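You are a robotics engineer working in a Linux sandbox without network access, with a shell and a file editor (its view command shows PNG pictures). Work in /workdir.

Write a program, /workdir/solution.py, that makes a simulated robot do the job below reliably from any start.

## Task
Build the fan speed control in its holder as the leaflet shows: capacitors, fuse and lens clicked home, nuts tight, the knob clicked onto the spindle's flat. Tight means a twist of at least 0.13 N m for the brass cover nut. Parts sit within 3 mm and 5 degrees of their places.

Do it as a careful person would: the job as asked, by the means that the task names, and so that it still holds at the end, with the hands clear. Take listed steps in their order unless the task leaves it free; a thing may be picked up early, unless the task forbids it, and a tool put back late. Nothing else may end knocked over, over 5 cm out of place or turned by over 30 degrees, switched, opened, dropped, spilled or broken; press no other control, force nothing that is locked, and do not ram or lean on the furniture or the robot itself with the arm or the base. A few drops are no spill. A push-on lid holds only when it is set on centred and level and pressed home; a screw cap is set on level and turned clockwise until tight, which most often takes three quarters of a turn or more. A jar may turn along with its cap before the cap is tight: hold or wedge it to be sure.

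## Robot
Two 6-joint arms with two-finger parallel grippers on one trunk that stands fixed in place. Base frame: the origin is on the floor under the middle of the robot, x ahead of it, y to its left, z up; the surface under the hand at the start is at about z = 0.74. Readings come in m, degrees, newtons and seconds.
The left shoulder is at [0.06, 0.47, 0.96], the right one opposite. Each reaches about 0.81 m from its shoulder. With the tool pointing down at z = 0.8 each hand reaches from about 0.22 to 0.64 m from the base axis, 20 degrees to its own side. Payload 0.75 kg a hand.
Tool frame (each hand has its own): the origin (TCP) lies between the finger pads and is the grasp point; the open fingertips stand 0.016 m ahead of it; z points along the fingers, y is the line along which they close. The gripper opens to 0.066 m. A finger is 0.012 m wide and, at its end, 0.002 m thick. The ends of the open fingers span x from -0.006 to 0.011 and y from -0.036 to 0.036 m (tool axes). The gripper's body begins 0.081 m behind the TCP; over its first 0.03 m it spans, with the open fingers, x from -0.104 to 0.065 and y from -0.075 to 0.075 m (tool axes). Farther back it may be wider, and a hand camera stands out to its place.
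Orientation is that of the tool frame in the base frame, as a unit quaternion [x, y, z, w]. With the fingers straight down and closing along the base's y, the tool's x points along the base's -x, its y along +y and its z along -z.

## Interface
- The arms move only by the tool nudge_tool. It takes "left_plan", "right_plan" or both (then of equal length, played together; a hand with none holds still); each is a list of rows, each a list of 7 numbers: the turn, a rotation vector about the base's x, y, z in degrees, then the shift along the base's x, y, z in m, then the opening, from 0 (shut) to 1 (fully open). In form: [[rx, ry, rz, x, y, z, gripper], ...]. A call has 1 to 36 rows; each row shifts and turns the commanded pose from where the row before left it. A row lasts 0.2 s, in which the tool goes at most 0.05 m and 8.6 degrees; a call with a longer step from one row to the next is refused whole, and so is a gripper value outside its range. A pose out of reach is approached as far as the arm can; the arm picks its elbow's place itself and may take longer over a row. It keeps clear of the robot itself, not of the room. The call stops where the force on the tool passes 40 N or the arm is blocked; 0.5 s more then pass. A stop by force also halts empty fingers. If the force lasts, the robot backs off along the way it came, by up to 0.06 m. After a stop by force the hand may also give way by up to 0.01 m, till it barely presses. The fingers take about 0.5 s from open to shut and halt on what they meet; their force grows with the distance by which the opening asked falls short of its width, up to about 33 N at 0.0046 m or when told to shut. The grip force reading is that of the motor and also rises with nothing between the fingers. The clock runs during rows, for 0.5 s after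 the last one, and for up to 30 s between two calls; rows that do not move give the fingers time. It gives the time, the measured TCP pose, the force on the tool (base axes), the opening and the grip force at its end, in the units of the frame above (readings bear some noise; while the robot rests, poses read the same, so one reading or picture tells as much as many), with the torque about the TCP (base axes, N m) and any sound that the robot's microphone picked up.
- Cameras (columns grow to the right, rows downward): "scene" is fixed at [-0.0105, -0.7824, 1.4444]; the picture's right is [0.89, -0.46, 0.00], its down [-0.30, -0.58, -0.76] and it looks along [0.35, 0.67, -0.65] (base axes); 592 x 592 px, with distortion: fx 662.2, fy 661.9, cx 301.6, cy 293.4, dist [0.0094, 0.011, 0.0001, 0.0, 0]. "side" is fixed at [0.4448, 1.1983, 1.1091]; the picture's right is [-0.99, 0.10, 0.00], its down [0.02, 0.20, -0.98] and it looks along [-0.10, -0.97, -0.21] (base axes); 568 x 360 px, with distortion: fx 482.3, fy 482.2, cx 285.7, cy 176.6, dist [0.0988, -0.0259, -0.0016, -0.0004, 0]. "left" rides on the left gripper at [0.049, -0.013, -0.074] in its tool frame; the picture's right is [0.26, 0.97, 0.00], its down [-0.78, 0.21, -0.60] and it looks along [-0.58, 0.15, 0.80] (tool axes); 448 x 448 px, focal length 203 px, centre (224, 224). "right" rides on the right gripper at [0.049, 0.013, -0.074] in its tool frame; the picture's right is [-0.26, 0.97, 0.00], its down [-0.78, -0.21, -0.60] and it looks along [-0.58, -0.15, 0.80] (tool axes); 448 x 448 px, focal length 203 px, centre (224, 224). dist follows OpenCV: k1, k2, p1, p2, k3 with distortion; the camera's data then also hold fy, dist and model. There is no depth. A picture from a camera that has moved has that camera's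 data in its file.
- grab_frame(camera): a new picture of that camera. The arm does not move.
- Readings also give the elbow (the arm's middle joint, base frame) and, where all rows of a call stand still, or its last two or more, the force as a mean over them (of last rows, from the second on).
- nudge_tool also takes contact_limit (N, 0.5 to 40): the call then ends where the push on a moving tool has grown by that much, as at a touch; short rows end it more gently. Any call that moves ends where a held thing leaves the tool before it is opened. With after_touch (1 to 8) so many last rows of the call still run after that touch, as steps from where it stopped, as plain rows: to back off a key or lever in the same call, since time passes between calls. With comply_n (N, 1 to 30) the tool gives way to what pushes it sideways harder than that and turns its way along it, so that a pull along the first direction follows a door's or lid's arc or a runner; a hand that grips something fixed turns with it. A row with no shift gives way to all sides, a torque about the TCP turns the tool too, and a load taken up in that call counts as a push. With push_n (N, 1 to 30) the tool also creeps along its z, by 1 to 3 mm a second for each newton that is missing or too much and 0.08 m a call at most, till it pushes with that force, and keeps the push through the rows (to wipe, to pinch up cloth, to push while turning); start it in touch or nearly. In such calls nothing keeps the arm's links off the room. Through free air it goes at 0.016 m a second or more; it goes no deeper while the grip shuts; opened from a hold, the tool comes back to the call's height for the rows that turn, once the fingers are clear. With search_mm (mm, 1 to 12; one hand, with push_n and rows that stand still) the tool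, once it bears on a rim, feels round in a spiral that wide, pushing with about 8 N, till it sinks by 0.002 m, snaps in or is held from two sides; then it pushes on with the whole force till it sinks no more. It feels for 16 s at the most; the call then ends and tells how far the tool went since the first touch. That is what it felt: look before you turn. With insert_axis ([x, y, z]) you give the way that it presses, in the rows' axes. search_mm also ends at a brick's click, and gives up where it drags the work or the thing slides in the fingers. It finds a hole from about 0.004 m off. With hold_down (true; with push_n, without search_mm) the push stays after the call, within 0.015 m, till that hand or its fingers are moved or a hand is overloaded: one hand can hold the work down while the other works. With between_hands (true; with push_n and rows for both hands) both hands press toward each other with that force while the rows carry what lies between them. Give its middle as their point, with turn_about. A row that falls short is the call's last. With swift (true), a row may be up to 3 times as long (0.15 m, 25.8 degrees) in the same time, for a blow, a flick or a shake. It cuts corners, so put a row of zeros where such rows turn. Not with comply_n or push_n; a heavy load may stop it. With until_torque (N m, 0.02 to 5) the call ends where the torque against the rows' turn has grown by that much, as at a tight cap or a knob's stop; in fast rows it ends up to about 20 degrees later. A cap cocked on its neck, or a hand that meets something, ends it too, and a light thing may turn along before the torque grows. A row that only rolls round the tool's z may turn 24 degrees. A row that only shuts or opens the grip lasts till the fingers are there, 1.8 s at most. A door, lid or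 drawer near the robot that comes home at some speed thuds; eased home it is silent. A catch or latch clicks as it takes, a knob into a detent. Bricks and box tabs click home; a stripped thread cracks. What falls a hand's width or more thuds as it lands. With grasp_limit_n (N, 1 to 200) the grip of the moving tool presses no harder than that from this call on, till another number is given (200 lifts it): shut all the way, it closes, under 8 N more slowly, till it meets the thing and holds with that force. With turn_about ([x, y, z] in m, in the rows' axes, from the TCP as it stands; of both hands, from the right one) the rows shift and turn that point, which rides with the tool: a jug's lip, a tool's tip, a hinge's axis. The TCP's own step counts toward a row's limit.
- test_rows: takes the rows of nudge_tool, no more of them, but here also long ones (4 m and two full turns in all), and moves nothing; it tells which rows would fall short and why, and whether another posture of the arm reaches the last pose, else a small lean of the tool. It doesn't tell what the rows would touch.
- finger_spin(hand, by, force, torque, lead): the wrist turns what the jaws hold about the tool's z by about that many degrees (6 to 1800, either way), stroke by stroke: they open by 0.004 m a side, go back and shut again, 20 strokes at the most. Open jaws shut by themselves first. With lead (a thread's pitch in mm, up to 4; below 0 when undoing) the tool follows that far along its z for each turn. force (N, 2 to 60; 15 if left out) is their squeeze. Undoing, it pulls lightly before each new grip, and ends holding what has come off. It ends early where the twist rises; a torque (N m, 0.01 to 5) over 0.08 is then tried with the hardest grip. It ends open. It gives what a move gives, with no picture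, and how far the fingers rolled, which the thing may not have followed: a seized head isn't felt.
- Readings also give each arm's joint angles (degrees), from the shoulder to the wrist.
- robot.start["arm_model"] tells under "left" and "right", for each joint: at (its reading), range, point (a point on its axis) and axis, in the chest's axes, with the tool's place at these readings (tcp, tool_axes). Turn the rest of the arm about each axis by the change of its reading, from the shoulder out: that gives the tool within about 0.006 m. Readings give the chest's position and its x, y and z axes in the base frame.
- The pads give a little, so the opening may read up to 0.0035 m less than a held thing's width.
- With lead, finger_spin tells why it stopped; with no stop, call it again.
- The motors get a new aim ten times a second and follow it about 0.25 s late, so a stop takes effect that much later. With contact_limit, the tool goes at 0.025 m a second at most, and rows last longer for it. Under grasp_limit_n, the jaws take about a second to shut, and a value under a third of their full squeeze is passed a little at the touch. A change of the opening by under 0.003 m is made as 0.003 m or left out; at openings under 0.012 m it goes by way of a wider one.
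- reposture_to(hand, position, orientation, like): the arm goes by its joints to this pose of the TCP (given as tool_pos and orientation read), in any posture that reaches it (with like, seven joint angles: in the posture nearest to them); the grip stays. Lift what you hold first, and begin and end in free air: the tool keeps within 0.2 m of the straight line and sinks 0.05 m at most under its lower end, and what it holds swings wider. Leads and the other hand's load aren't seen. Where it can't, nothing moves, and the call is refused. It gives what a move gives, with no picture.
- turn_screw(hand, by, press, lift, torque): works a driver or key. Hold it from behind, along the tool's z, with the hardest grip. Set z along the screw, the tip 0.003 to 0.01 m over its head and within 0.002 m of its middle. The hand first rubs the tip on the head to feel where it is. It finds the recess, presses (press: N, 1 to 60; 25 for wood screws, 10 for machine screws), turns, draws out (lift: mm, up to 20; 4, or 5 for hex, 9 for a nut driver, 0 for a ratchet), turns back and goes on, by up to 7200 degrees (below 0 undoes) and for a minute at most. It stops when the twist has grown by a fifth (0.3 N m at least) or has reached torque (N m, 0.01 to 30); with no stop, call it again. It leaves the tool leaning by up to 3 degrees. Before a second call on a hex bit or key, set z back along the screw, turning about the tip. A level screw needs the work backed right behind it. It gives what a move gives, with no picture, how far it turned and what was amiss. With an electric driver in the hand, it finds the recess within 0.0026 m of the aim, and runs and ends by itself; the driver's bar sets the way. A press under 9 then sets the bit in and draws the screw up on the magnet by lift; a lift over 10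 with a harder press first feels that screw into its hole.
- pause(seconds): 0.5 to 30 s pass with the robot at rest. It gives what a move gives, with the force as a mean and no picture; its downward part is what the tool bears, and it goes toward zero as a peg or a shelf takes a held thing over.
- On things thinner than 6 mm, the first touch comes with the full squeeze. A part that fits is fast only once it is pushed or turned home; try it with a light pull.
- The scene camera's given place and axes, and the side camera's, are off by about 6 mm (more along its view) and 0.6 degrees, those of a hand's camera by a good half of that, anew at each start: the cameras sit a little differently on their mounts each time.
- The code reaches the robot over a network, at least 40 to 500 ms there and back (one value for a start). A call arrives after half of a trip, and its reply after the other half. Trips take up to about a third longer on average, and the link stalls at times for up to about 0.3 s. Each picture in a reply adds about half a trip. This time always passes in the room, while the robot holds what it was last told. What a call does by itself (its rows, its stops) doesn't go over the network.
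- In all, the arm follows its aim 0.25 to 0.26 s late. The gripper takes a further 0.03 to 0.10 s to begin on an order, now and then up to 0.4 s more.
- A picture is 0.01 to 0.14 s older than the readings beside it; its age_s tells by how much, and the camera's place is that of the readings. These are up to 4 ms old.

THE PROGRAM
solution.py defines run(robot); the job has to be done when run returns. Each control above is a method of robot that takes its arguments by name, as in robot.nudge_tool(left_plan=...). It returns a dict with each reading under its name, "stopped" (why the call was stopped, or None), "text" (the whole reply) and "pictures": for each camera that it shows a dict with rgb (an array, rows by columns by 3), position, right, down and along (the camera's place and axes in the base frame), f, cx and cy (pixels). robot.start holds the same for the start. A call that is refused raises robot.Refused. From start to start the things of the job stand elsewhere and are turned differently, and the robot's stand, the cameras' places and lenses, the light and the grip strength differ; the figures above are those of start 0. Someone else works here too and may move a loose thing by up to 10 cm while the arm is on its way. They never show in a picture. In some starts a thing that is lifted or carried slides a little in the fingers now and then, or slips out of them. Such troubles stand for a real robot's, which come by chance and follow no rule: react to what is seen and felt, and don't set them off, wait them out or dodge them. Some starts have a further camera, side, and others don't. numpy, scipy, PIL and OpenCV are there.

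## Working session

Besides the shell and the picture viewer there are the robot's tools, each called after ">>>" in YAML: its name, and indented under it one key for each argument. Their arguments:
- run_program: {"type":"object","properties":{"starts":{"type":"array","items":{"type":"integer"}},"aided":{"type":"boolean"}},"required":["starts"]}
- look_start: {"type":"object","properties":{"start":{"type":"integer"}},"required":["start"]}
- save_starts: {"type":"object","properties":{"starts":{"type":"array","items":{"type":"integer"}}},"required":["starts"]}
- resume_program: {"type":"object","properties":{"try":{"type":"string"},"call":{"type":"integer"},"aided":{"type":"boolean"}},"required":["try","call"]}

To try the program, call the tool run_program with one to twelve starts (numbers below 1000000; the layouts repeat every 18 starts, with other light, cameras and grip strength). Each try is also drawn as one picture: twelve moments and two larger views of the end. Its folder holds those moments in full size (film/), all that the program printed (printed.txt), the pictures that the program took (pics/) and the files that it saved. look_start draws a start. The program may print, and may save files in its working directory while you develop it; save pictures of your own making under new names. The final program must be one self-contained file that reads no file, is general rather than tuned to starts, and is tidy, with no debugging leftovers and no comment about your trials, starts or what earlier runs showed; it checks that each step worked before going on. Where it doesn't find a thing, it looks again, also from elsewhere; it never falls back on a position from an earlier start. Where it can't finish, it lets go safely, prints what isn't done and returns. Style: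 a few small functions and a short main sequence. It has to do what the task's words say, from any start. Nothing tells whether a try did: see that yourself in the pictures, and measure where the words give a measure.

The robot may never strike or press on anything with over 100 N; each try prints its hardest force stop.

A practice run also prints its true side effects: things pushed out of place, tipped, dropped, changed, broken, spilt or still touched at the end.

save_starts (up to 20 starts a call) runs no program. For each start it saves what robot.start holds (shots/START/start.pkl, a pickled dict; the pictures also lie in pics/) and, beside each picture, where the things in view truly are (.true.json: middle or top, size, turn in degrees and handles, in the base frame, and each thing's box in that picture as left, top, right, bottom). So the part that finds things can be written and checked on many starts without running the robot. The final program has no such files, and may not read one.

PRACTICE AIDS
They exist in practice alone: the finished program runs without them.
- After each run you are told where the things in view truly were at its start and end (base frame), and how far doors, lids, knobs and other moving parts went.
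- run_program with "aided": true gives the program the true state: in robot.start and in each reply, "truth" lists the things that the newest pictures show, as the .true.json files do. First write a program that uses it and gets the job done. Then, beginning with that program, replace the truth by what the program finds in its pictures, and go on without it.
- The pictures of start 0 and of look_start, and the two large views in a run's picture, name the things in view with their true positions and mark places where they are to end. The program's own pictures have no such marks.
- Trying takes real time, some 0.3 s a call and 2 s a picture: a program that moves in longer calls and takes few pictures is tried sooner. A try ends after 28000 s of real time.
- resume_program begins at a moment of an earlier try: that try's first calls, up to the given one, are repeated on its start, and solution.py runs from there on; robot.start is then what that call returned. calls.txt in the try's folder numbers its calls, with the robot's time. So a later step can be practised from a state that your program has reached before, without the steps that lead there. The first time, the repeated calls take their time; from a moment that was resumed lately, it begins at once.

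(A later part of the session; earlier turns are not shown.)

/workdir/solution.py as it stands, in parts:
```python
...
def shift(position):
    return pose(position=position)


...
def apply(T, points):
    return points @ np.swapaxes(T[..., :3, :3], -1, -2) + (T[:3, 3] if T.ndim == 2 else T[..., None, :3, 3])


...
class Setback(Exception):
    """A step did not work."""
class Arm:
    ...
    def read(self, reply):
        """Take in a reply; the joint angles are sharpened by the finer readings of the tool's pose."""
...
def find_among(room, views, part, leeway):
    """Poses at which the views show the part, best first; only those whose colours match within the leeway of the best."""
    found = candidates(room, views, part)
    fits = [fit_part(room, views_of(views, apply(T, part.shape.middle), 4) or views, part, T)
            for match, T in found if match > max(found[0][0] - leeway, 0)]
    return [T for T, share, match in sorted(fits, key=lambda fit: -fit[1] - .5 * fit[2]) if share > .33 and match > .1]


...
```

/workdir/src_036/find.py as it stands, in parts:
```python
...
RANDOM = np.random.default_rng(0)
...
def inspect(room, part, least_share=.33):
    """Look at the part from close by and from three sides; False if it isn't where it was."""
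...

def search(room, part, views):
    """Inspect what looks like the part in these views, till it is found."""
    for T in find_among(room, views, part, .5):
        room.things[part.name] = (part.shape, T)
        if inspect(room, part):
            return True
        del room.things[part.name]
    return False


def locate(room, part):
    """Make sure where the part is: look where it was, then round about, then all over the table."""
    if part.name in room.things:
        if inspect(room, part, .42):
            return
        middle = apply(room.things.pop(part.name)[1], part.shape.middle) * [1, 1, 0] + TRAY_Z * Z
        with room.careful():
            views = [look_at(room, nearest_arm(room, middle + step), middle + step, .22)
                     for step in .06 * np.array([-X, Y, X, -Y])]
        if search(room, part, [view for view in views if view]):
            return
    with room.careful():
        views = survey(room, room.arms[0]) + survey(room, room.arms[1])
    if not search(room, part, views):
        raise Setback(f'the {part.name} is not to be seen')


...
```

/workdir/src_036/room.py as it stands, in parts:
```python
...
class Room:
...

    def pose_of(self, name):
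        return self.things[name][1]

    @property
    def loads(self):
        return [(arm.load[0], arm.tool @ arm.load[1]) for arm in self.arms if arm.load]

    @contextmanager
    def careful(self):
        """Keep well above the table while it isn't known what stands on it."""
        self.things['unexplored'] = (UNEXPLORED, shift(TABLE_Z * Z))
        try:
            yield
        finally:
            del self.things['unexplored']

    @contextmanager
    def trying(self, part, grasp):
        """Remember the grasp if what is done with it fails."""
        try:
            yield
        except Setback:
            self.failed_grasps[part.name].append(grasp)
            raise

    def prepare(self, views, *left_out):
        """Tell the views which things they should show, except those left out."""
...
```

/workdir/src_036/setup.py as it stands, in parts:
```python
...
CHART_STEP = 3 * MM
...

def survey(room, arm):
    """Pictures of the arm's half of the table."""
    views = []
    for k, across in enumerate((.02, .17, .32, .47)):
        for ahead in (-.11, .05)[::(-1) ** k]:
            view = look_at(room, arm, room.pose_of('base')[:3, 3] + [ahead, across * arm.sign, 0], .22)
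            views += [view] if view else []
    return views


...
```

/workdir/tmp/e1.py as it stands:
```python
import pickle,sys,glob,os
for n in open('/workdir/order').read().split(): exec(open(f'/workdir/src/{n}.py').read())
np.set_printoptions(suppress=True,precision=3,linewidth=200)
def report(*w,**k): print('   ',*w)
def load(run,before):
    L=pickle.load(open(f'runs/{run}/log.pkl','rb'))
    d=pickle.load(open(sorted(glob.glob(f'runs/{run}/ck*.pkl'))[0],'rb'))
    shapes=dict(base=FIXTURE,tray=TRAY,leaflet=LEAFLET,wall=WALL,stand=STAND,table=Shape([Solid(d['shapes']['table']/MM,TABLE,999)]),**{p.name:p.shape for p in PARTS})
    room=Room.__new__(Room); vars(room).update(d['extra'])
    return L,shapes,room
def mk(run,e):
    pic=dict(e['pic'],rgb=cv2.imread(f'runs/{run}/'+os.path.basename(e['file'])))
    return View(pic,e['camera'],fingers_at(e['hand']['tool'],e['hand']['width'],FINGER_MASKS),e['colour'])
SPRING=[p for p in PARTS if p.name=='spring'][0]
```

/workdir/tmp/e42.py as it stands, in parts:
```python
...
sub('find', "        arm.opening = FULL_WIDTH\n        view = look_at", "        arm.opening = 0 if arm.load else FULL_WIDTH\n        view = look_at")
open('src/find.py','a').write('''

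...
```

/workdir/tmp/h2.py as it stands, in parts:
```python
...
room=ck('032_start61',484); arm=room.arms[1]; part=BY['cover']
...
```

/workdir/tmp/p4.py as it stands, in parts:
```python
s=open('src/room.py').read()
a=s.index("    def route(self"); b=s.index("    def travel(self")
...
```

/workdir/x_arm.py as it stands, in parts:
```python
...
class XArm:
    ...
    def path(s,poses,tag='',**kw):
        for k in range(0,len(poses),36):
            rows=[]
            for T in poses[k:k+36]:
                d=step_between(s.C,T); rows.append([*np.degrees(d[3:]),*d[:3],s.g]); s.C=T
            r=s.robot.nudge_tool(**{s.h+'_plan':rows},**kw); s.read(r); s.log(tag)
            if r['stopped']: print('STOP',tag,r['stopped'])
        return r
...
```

```bash
cd /workdir && ./py - <<'E'
def sub(f,a,b):
    s=open(f).read(); assert s.count(a)==1,(f,a); open(f,'w').write(s.replace(a,b))
sub('src/room.py','''    @contextmanager
    def trying(''','''    @contextmanager
    def overhang(self):
        """Take the table to reach nearer to the robot, so that a part that juts over its edge is seen whole."""
        (shape, T), inland, steps = self.things['table'], self.inland, 5
        self.things['table'], self.inland = (shape, shift(-steps * CHART_STEP * X) @ T), np.roll(inland, -steps, 0)
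        try:
            yield
        finally:
            self.things['table'], self.inland = (shape, T), inland

    @contextmanager
    def trying(''')
sub('src/setup.py','def survey(room, arm):\n    """Pictures of the arm\'s half of the table."""','def survey(room, arm, offset=0):\n    """Pictures of the arm\'s half of the table; an offset gives other lines of sight."""')
sub('src/setup.py',"room.pose_of('base')[:3, 3] + [ahead, across * arm.sign, 0], .22)","room.pose_of('base')[:3, 3] + [ahead, across * arm.sign, 0] + offset, .22)")
sub('src/find.py','def search(room, part, views):','def search(room, part, views, least_share=.33):')
sub('src/find.py','''        if inspect(room, part):
            return True
        del''','''        if inspect(room, part, least_share):
            return True
        del''')
sub('src/find.py','then round about, then all over the table."""','then round about, then all over the table and its edge."""')
sub('src/find.py','''    if not search(room, part, views):
        raise Setback(f'the {part.name} is not to be seen')''','''    if search(room, part, views):
        return
    offset = RANDOM.uniform(-.04, .04, 3) * [1, 1, 0]
    with room.careful():
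        views += survey(room, room.arms[1], offset) + survey(room, room.arms[0], offset)
    with room.overhang():
        if not search(room, part, views, .4):
            raise Setback(f'the {part.name} is not to be seen')''')
E
./py mkfinal.py tmp/final_037.py; diff tmp/final_036.py tmp/final_037.py; grep -n "inland" tmp/final_037.py | cut -c1-140
for d in runs/03[0-4]_*; do echo $d $(grep -h "^real" $d/printed.txt) $(tail -1 $d/calls.txt); done | cut -c1-120; for d in runs/036_*; do echo $d $(stat -c %y $d/solution.py $d/printed.txt | cut -c12-19) $(tail -1 $d/calls.txt); done
```

```text
undefined set()
unused ['_', '__init__']
unused attrs set()
long lines []
2190 lines
927a928,937
>     def overhang(self):
>         """Take the table to reach nearer to the robot, so that a part that juts over its edge is seen whole."""
>         (shape, T), inland, steps = self.things['table'], self.inland, 5
>         self.things['table'], self.inland = (shape, shift(-steps * CHART_STEP * X) @ T), np.roll(inland, -steps, 0)
>         try:
>             yield
>         finally:
>             self.things['table'], self.inland = (shape, T), inland
> 
>     @contextmanager
1153,1154c1163,1164
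< def survey(room, arm):
<     """Pictures of the arm's half of the table."""
---
> def survey(room, arm, offset=0):
>     """Pictures of the arm's half of the table; an offset gives other lines of sight."""
1158c1168
<             view = look_at(room, arm, room.pose_of('base')[:3, 3] + [ahead, across * arm.sign, 0], .22)
---
>             view = look_at(room, arm, room.pose_of('base')[:3, 3] + [ahead, across * arm.sign, 0] + offset, .22)
1627c1637
< def search(room, part, views):
---
> def search(room, part, views, least_share=.33):
1631c1641
<         if inspect(room, part):
---
>         if inspect(room, part, least_share):
1638c1648
<     """Make sure where the part is: look where it was, then round about, then all over the table."""
---
>     """Make sure where the part is: look where it was, then round about, then all over the table and its edge."""
1650,1651c1660,1667
<     if not search(room, part, views):
<         raise Setback(f'the {part.name} is not to be seen')
---
>     if search(room, part, views):
>         return
>     offset = RANDOM.uniform(-.04, .04, 3) * [1, 1, 0]
>     with room.careful():
>         views += survey(room, room.arms[1], offset) + survey(room, room.arms[0], offset)
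>     with room.overhang():
>         if not search(room, part, views, .4):
>             raise Setback(f'the {part.name} is not to be seen')
907:        self.things, self.inland = {'stand': (STAND, np.eye(4))}, None
930:        (shape, T), inland, steps = self.things['table'], self.inland, 5
931:        self.things['table'], self.inland = (shape, shift(-steps * CHART_STEP * X) @ T), np.roll(inland, -steps, 0)
935:            self.things['table'], self.inland = (shape, T), inland
1211:    distances = np.linalg.norm(CHART - np.array(wishes)[:, None, None, :2], axis=-1) + 9 * (room.inland < 35 * MM)
1391:    room.inland = cv2.distanceTransform(np.pad(top, 1), cv2.DIST_L2, 5)[1:-1, 1:-1] * CHART_STEP
1492:        like = chart(views, [part.paint], .7 * top + .3 * height)[..., 0] * (room.inland > 0)
runs/030_start2 1168 3097.4 s grab_frame
runs/031_start2 1152 3137.3 s nudge_tool
runs/032_start55 real 4731.4562928676605 cpu 337.623965996 1285 3786.8 s nudge_tool
runs/032_start56 real 4030.825318336487 cpu 341.463762141 1123 3151.6 s nudge_tool
runs/032_start59 real 3933.03262090683 cpu 365.755514953 1035 2739.6 s nudge_tool
runs/032_start60 real 3983.176852464676 cpu 459.128523243 1054 2923.5 s nudge_tool
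runs/032_start61 real 8026.261084794998 cpu 6147.561333271
runs/032_start65 real 3644.903395652771 cpu 275.651631514 994 2607.0 s nudge_tool
runs/032_start66 real 4989.471872091293 cpu 331.943413228 1321 3914.2 s nudge_tool
runs/032_start67 real 4896.345868110657 cpu 331.253774058 1466 3623.1 s nudge_tool
runs/032_start68 real 3734.3345997333527 cpu 323.008261015 1046 2848.1 s nudge_tool
runs/032_start69 real 4051.1077258586884 cpu 391.524476958 1076 3120.7 s nudge_tool
runs/032_start70 real 4120.984045505524 cpu 342.982823747 1107 2952.5 s nudge_tool
runs/032_start71 real 4086.2302544116974 cpu 338.640569983 1104 2915.0 s nudge_tool
runs/033_start72 real 3454.6834416389465 cpu 324.74826924 992 2836.1 s nudge_tool
runs/033_start73 real 3809.0102586746216 cpu 242.971071297 1188 3177.2 s nudge_tool
runs/033_start75 real 3302.1136989593506 cpu 282.238586171 952 2643.2 s nudge_tool
runs/033_start76 real 3415.722491502762 cpu 244.361244754 972 2884.1 s nudge_tool
runs/033_start79 real 3870.502799987793 cpu 282.735673937 1263 3377.1 s nudge_tool
runs/033_start80 real 3411.012925863266 cpu 257.152068545 1020 2676.2 s nudge_tool
runs/033_start81 real 3704.7205278873444 cpu 237.367780426 1145 3238.8 s nudge_tool
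runs/033_start82 real 3279.1464211940765 cpu 214.698531506 962 2411.0 s nudge_tool
runs/033_start85 real 2605.1429102420807 cpu 208.205815753 789 2225.8 s grab_frame
runs/033_start89 real 1155.0124509334564 cpu 180.561992732 254 708.8 s grab_frame
runs/033_start97 real 3907.5226044654846 cpu 253.038471319 1212 3399.1 s nudge_tool
runs/033_start99 real 3799.3680901527405 cpu 233.64890548 1218 3247.4 s nudge_tool
runs/034_start89 real 260.9601905345917 cpu 75.251101541 261 710.6 s nudge_tool
runs/036_start127 08:40:15 10:07:04 1449 3867.4 s nudge_tool
runs/036_start128 08:40:16 09:34:31 1024 2733.6 s nudge_tool
runs/036_start129 08:39:45 09:46:50 1063 3101.5 s nudge_tool
runs/036_start131 08:41:29 09:50:56 1122 3174.2 s nudge_tool
runs/036_start132 08:40:51 09:52:25 1165 3205.0 s nudge_tool
runs/036_start133 08:39:46 09:31:35 1145 2979.2 s nudge_tool
runs/036_start135 08:40:08 09:50:44 1197 3334.9 s nudge_tool
runs/036_start137 08:41:02 09:40:14 1062 2984.6 s nudge_tool
runs/036_start138 08:39:46 10:01:45 1191 3564.0 s nudge_tool
runs/036_start139 08:39:45 10:29:22 1723 4418.7 s nudge_tool
runs/036_start141 08:40:16 09:45:14 1026 3104.3 s nudge_tool
runs/036_start143 08:41:31 09:48:26 1234 3193.9 s nudge_tool
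tail: cannot open 'runs/032_start61/calls.txt' for reading: No such file or directory
```

```bash
cd /workdir && for d in runs/030_* runs/031_* runs/034_* runs/029_*; do echo $d $(stat -c %y $d/solution.py $d/printed.txt | cut -c12-19) $(tail -1 $d/calls.txt); done; cat > tmp/e4.py <<'E'
exec(open('/workdir/tmp/e1.py').read())
run='033_start79'
L,shapes,room=load(run,0)
ins=[e for e in L if e.get('tag')=='inspect' and e.get('part')=='spring'][0]
mid=apply(ins['T'],SPRING.shape.middle); close=[mk(run,v) for v in ins['views']]
room.things={n:(shapes[n],T) for n,T in ins['things'].items() if n not in('spring','unexplored')}
before=room.things['table'][1].copy(), room.inland.copy()
with room.overhang():
    print([round(1e3*np.linalg.norm(apply(T,SPRING.shape.middle)-mid)) for T in find_among(room,close[1:],SPRING,.5)])
print(np.array_equal(before[0],room.things['table'][1]),np.array_equal(before[1],room.inland))
print(np.zeros(3)+[1,2,0]+RANDOM.uniform(-.04,.04,3)*[1,1,0], np.zeros(3)+[1,2,0]+0)
E
./py tmp/e4.py && cp tmp/final_037.py solution.py && cp -r src src_037
```

```text
runs/030_start2 02:28:52 02:33:40 1168 3097.4 s grab_frame
runs/031_start2 02:42:46 02:46:29 1152 3137.3 s nudge_tool
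runs/034_start89 07:08:40 07:16:47 261 710.6 s nudge_tool
runs/029_start2 01:57:05 02:26:46 1029 2826.4 s nudge_tool
    find spring [(0.4, 0.75), (0.4, 0.74), (0.24, 0.46), (0.24, 0.47)]
[6, 6]
True True
[1.011 2.018 0.   ] [1. 2. 0.]
```

>>> run_program:
  starts: [133,151]

```text
start 133: the program ran to its end; ended at 3221 s after 1326 calls; force stops 0; side effects: rg spring on the floor; picture: runs/037_start133/film.png
truly, at the start (base frame, m): white contact disc middle [0.432, 0.097, 0.744], turned -117.0 degrees; wiper spindle middle [0.453, -0.165, 0.769], turned -13.0 degrees; pressure spring middle [0.396, 0.122, 0.746], turned -119.0 degrees; cream cover middle [0.515, 0.315, 0.763], turned 69.0 degrees; red film capacitor middle [0.477, -0.099, 0.745], turned -107.0 degrees; yellow film capacitor middle [0.598, -0.308, 0.758], turned -173.0 degrees; blue film capacitor middle [0.579, -0.389, 0.747], turned -164.0 degrees; porcelain fuse carrier middle [0.621, -0.132, 0.755], turned 0.0 degrees; brass cover nut middle [0.422, -0.248, 0.749], turned 54.0 degrees; brass cover nut middle [0.554, -0.201, 0.761], turned -139.0 degrees; red lamp lens middle [0.516, -0.224, 0.759], turned -151.0 degrees; black pointer knob middle [0.435, -0.103, 0.749], turned 10.0 degrees; speed control base middle [0.565, 0.03, 0.779], turned -90.0 degrees; speed control leaflet middle [0.718, 0.047, 0.887], turned -91.0 degrees; speed control parts board middle [0.54, -0.235, 0.751], turned -90.0 degrees
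truly, at the end (base frame, m): white contact disc middle [0.566, -0.007, 0.764], turned -89.0 degrees; wiper spindle middle [0.573, -0.008, 0.791], turned -91.0 degrees; pressure spring middle [0.314, 0.021, 0.008], turned -93.0 degrees; cream cover middle [0.515, 0.315, 0.763], turned 69.0 degrees; red film capacitor middle [0.537, 0.073, 0.773], turned 90.0 degrees; yellow film capacitor middle [0.565, 0.072, 0.775], turned -90.0 degrees; blue film capacitor middle [0.594, 0.073, 0.776], turned 90.0 degrees; porcelain fuse carrier middle [0.565, 0.101, 0.775], turned -90.0 degrees; brass cover nut middle [0.422, -0.248, 0.749], turned 54.0 degrees; brass cover nut middle [0.554, -0.201, 0.761], turned -139.0 degrees; red lamp lens middle [0.516, -0.224, 0.759], turned -151.0 degrees; black pointer knob middle [0.435, -0.103, 0.749], turned 10.0 degrees; speed control parts board middle [0.54, -0.235, 0.751], turned -90.0 degrees
Setback: the cover is not where it was.
Setback: the spring is not to be seen.
Setback: the spring is not to be seen.
Setback: the spring is not to be seen.
Setback: the spring is not to be seen.
Setback: the spring is not to be seen.
Setback: the spring is not to be seen.
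Setback: the spring is not to be seen.
Setback: the spring is not to be seen.
Setback: the spring is not to be seen.
Setback: the spring is not to be seen.
Setback: the spring is not to be seen.
Setback: the spring is not to be seen.
Not fitted: spring, cover, near nut, far nut, lens, knob.

start 151: the program ran to its end; ended at 3648 s after 1246 calls; force stops 0; side effects: none; picture: runs/037_start151/film.png
truly, at the start (base frame, m): white contact disc middle [0.432, 0.097, 0.744], turned -117.0 degrees; wiper spindle middle [0.453, -0.165, 0.769], turned -13.0 degrees; pressure spring middle [0.396, 0.122, 0.746], turned -119.0 degrees; cream cover middle [0.515, 0.315, 0.763], turned 69.0 degrees; red film capacitor middle [0.477, -0.099, 0.745], turned -107.0 degrees; yellow film capacitor middle [0.598, -0.308, 0.758], turned -173.0 degrees; blue film capacitor middle [0.579, -0.389, 0.747], turned -164.0 degrees; porcelain fuse carrier middle [0.621, -0.132, 0.755], turned 0.0 degrees; brass cover nut middle [0.422, -0.248, 0.749], turned 54.0 degrees; brass cover nut middle [0.554, -0.201, 0.761], turned -139.0 degrees; red lamp lens middle [0.516, -0.224, 0.759], turned -151.0 degrees; black pointer knob middle [0.435, -0.103, 0.749], turned 10.0 degrees; speed control base middle [0.565, 0.03, 0.779], turned -90.0 degrees; speed control parts board middle [0.54, -0.235, 0.751], turned -90.0 degrees; speed control leaflet middle [0.718, 0.047, 0.887], turned -91.0 degrees
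truly, at the end (base frame, m): white contact disc middle [0.565, -0.008, 0.764], turned -91.0 degrees; wiper spindle middle [0.573, -0.008, 0.791], turned -90.0 degrees; pressure spring middle [0.566, -0.008, 0.786], turned 22.0 degrees; cream cover middle [0.566, 0.031, 0.783], turned -90.0 degrees; red film capacitor middle [0.536, 0.073, 0.773], turned 90.0 degrees; yellow film capacitor middle [0.564, 0.073, 0.775], turned 90.0 degrees; blue film capacitor middle [0.593, 0.072, 0.776], turned 90.0 degrees; porcelain fuse carrier middle [0.565, 0.101, 0.774], turned 90.0 degrees; brass cover nut middle [0.521, 0.038, 0.81], turned 137.0 degrees; brass cover nut middle [0.609, 0.038, 0.81], turned -148.0 degrees; red lamp lens middle [0.582, 0.083, 0.805], turned -30.0 degrees; black pointer knob middle [0.565, -0.007, 0.818], turned -89.0 degrees; speed control parts board middle [0.54, -0.235, 0.751], turned -90.0 degrees
truly, parts that move: light switch rocker turns from -7 (shut) to 7 (open) degrees: 7 at the start, 7 to 7 on the way, 7 at the end
Setback: the red capacitor has turned in the fingers.
Setback: the fingers missed the fuse.
The near nut takes a twist of 0.17 N m.
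The far nut takes a twist of 0.23 N m.
The fan speed control is built.
```

```bash
cd /workdir && cat > tmp/h2.py <<'E'
import cv2,glob,numpy as np,os
fs=sorted(glob.glob('runs/037_start133/film/*.png'))
ims=[]
for f in fs:
    i=cv2.resize(cv2.imread(f)[100:330,190:420],(400,400)); cv2.putText(i,os.path.basename(f),(3,18),0,.6,(0,255,255),2); ims.append(i)
cv2.imwrite('tmp/b.png',np.concatenate([np.concatenate(ims[k:k+4],1) for k in (0,4,8)]))
E
./py tmp/h2.py; awk '{d=$2-p; p=$2; if(d>14) printf "%s:%.0f(+%.0f) ", $1,$2,d}' runs/037_start133/calls.txt
```

```text
79:205(+30) 146:419(+20) 173:502(+15) 292:864(+15) 528:1507(+20) 569:1608(+23) 603:1677(+16) 636:1748(+23) 703:1898(+28) 743:1976(+16) 776:2053(+28) 816:2139(+18) 849:2211(+22) 883:2281(+17) 916:2349(+21) 950:2421(+16) 983:2489(+19) 1023:2582(+26) 1056:2656(+20) 1090:2730(+21) 1123:2797(+17) 1190:2935(+20) 1257:3073(+22) 1324:3214(+21) 
```

View /workdir/tmp/b.png

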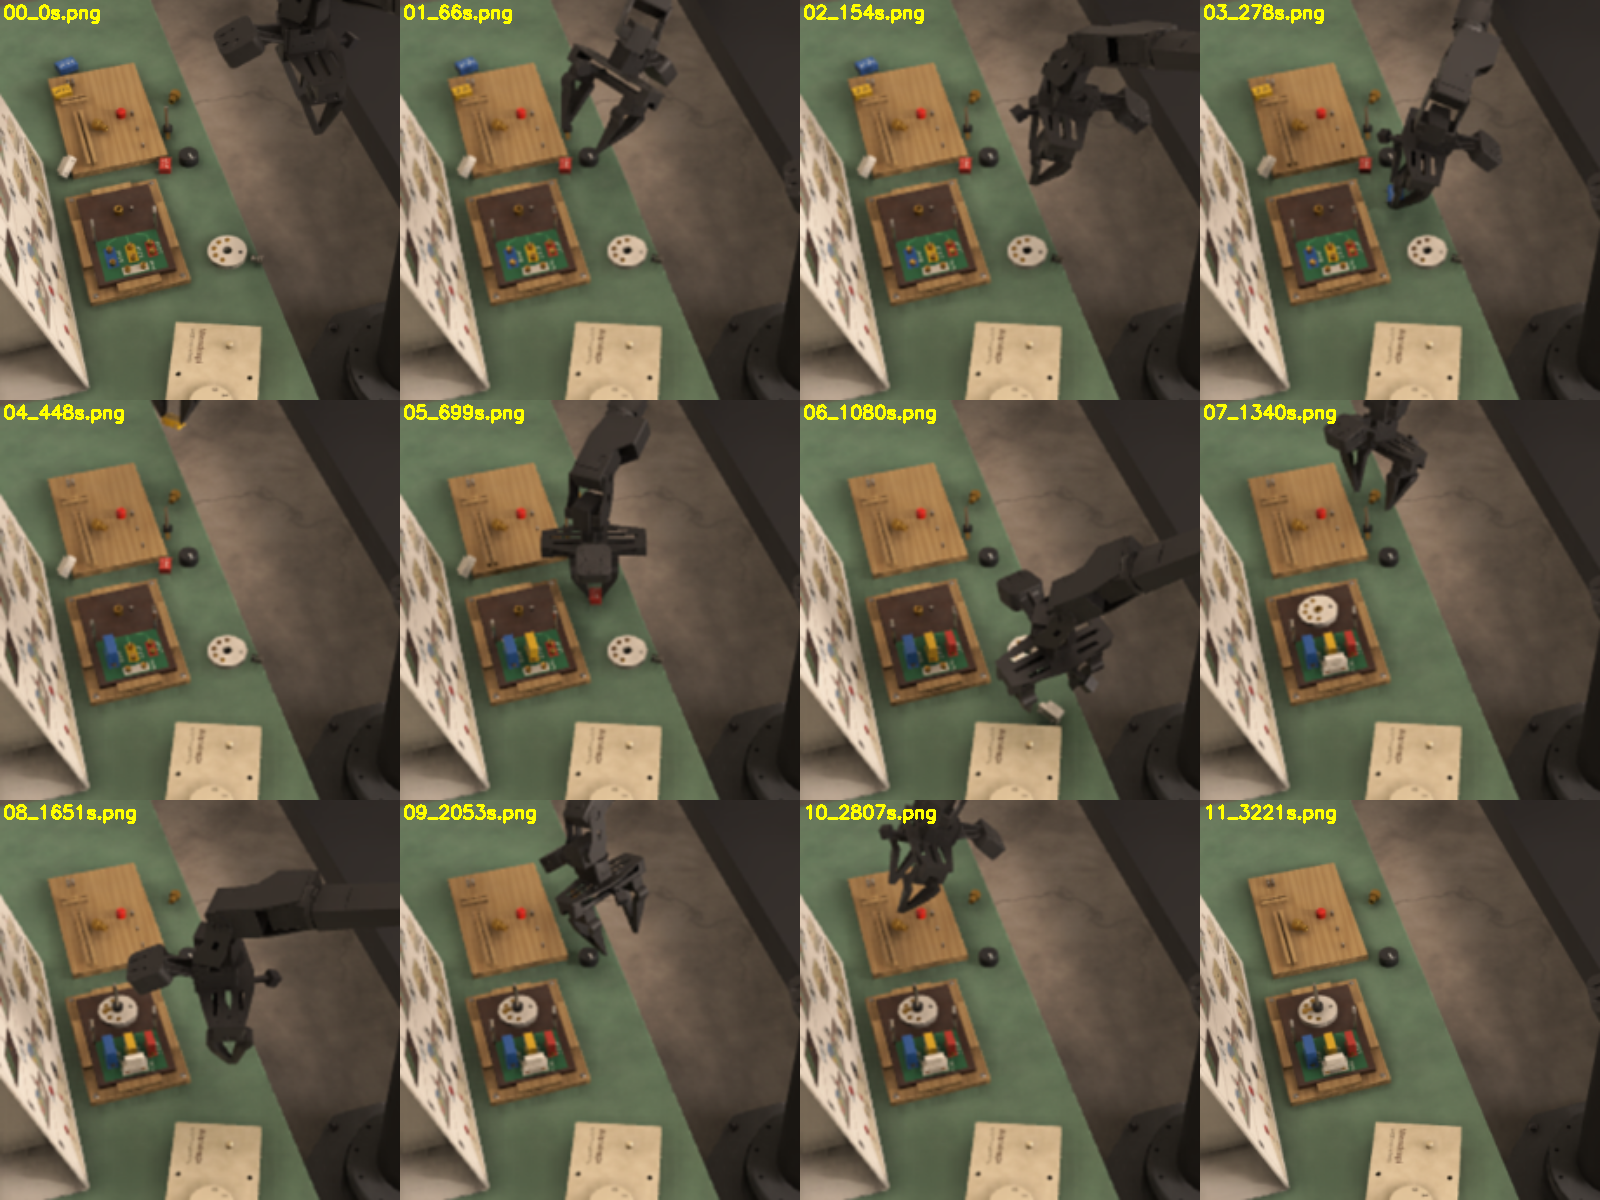

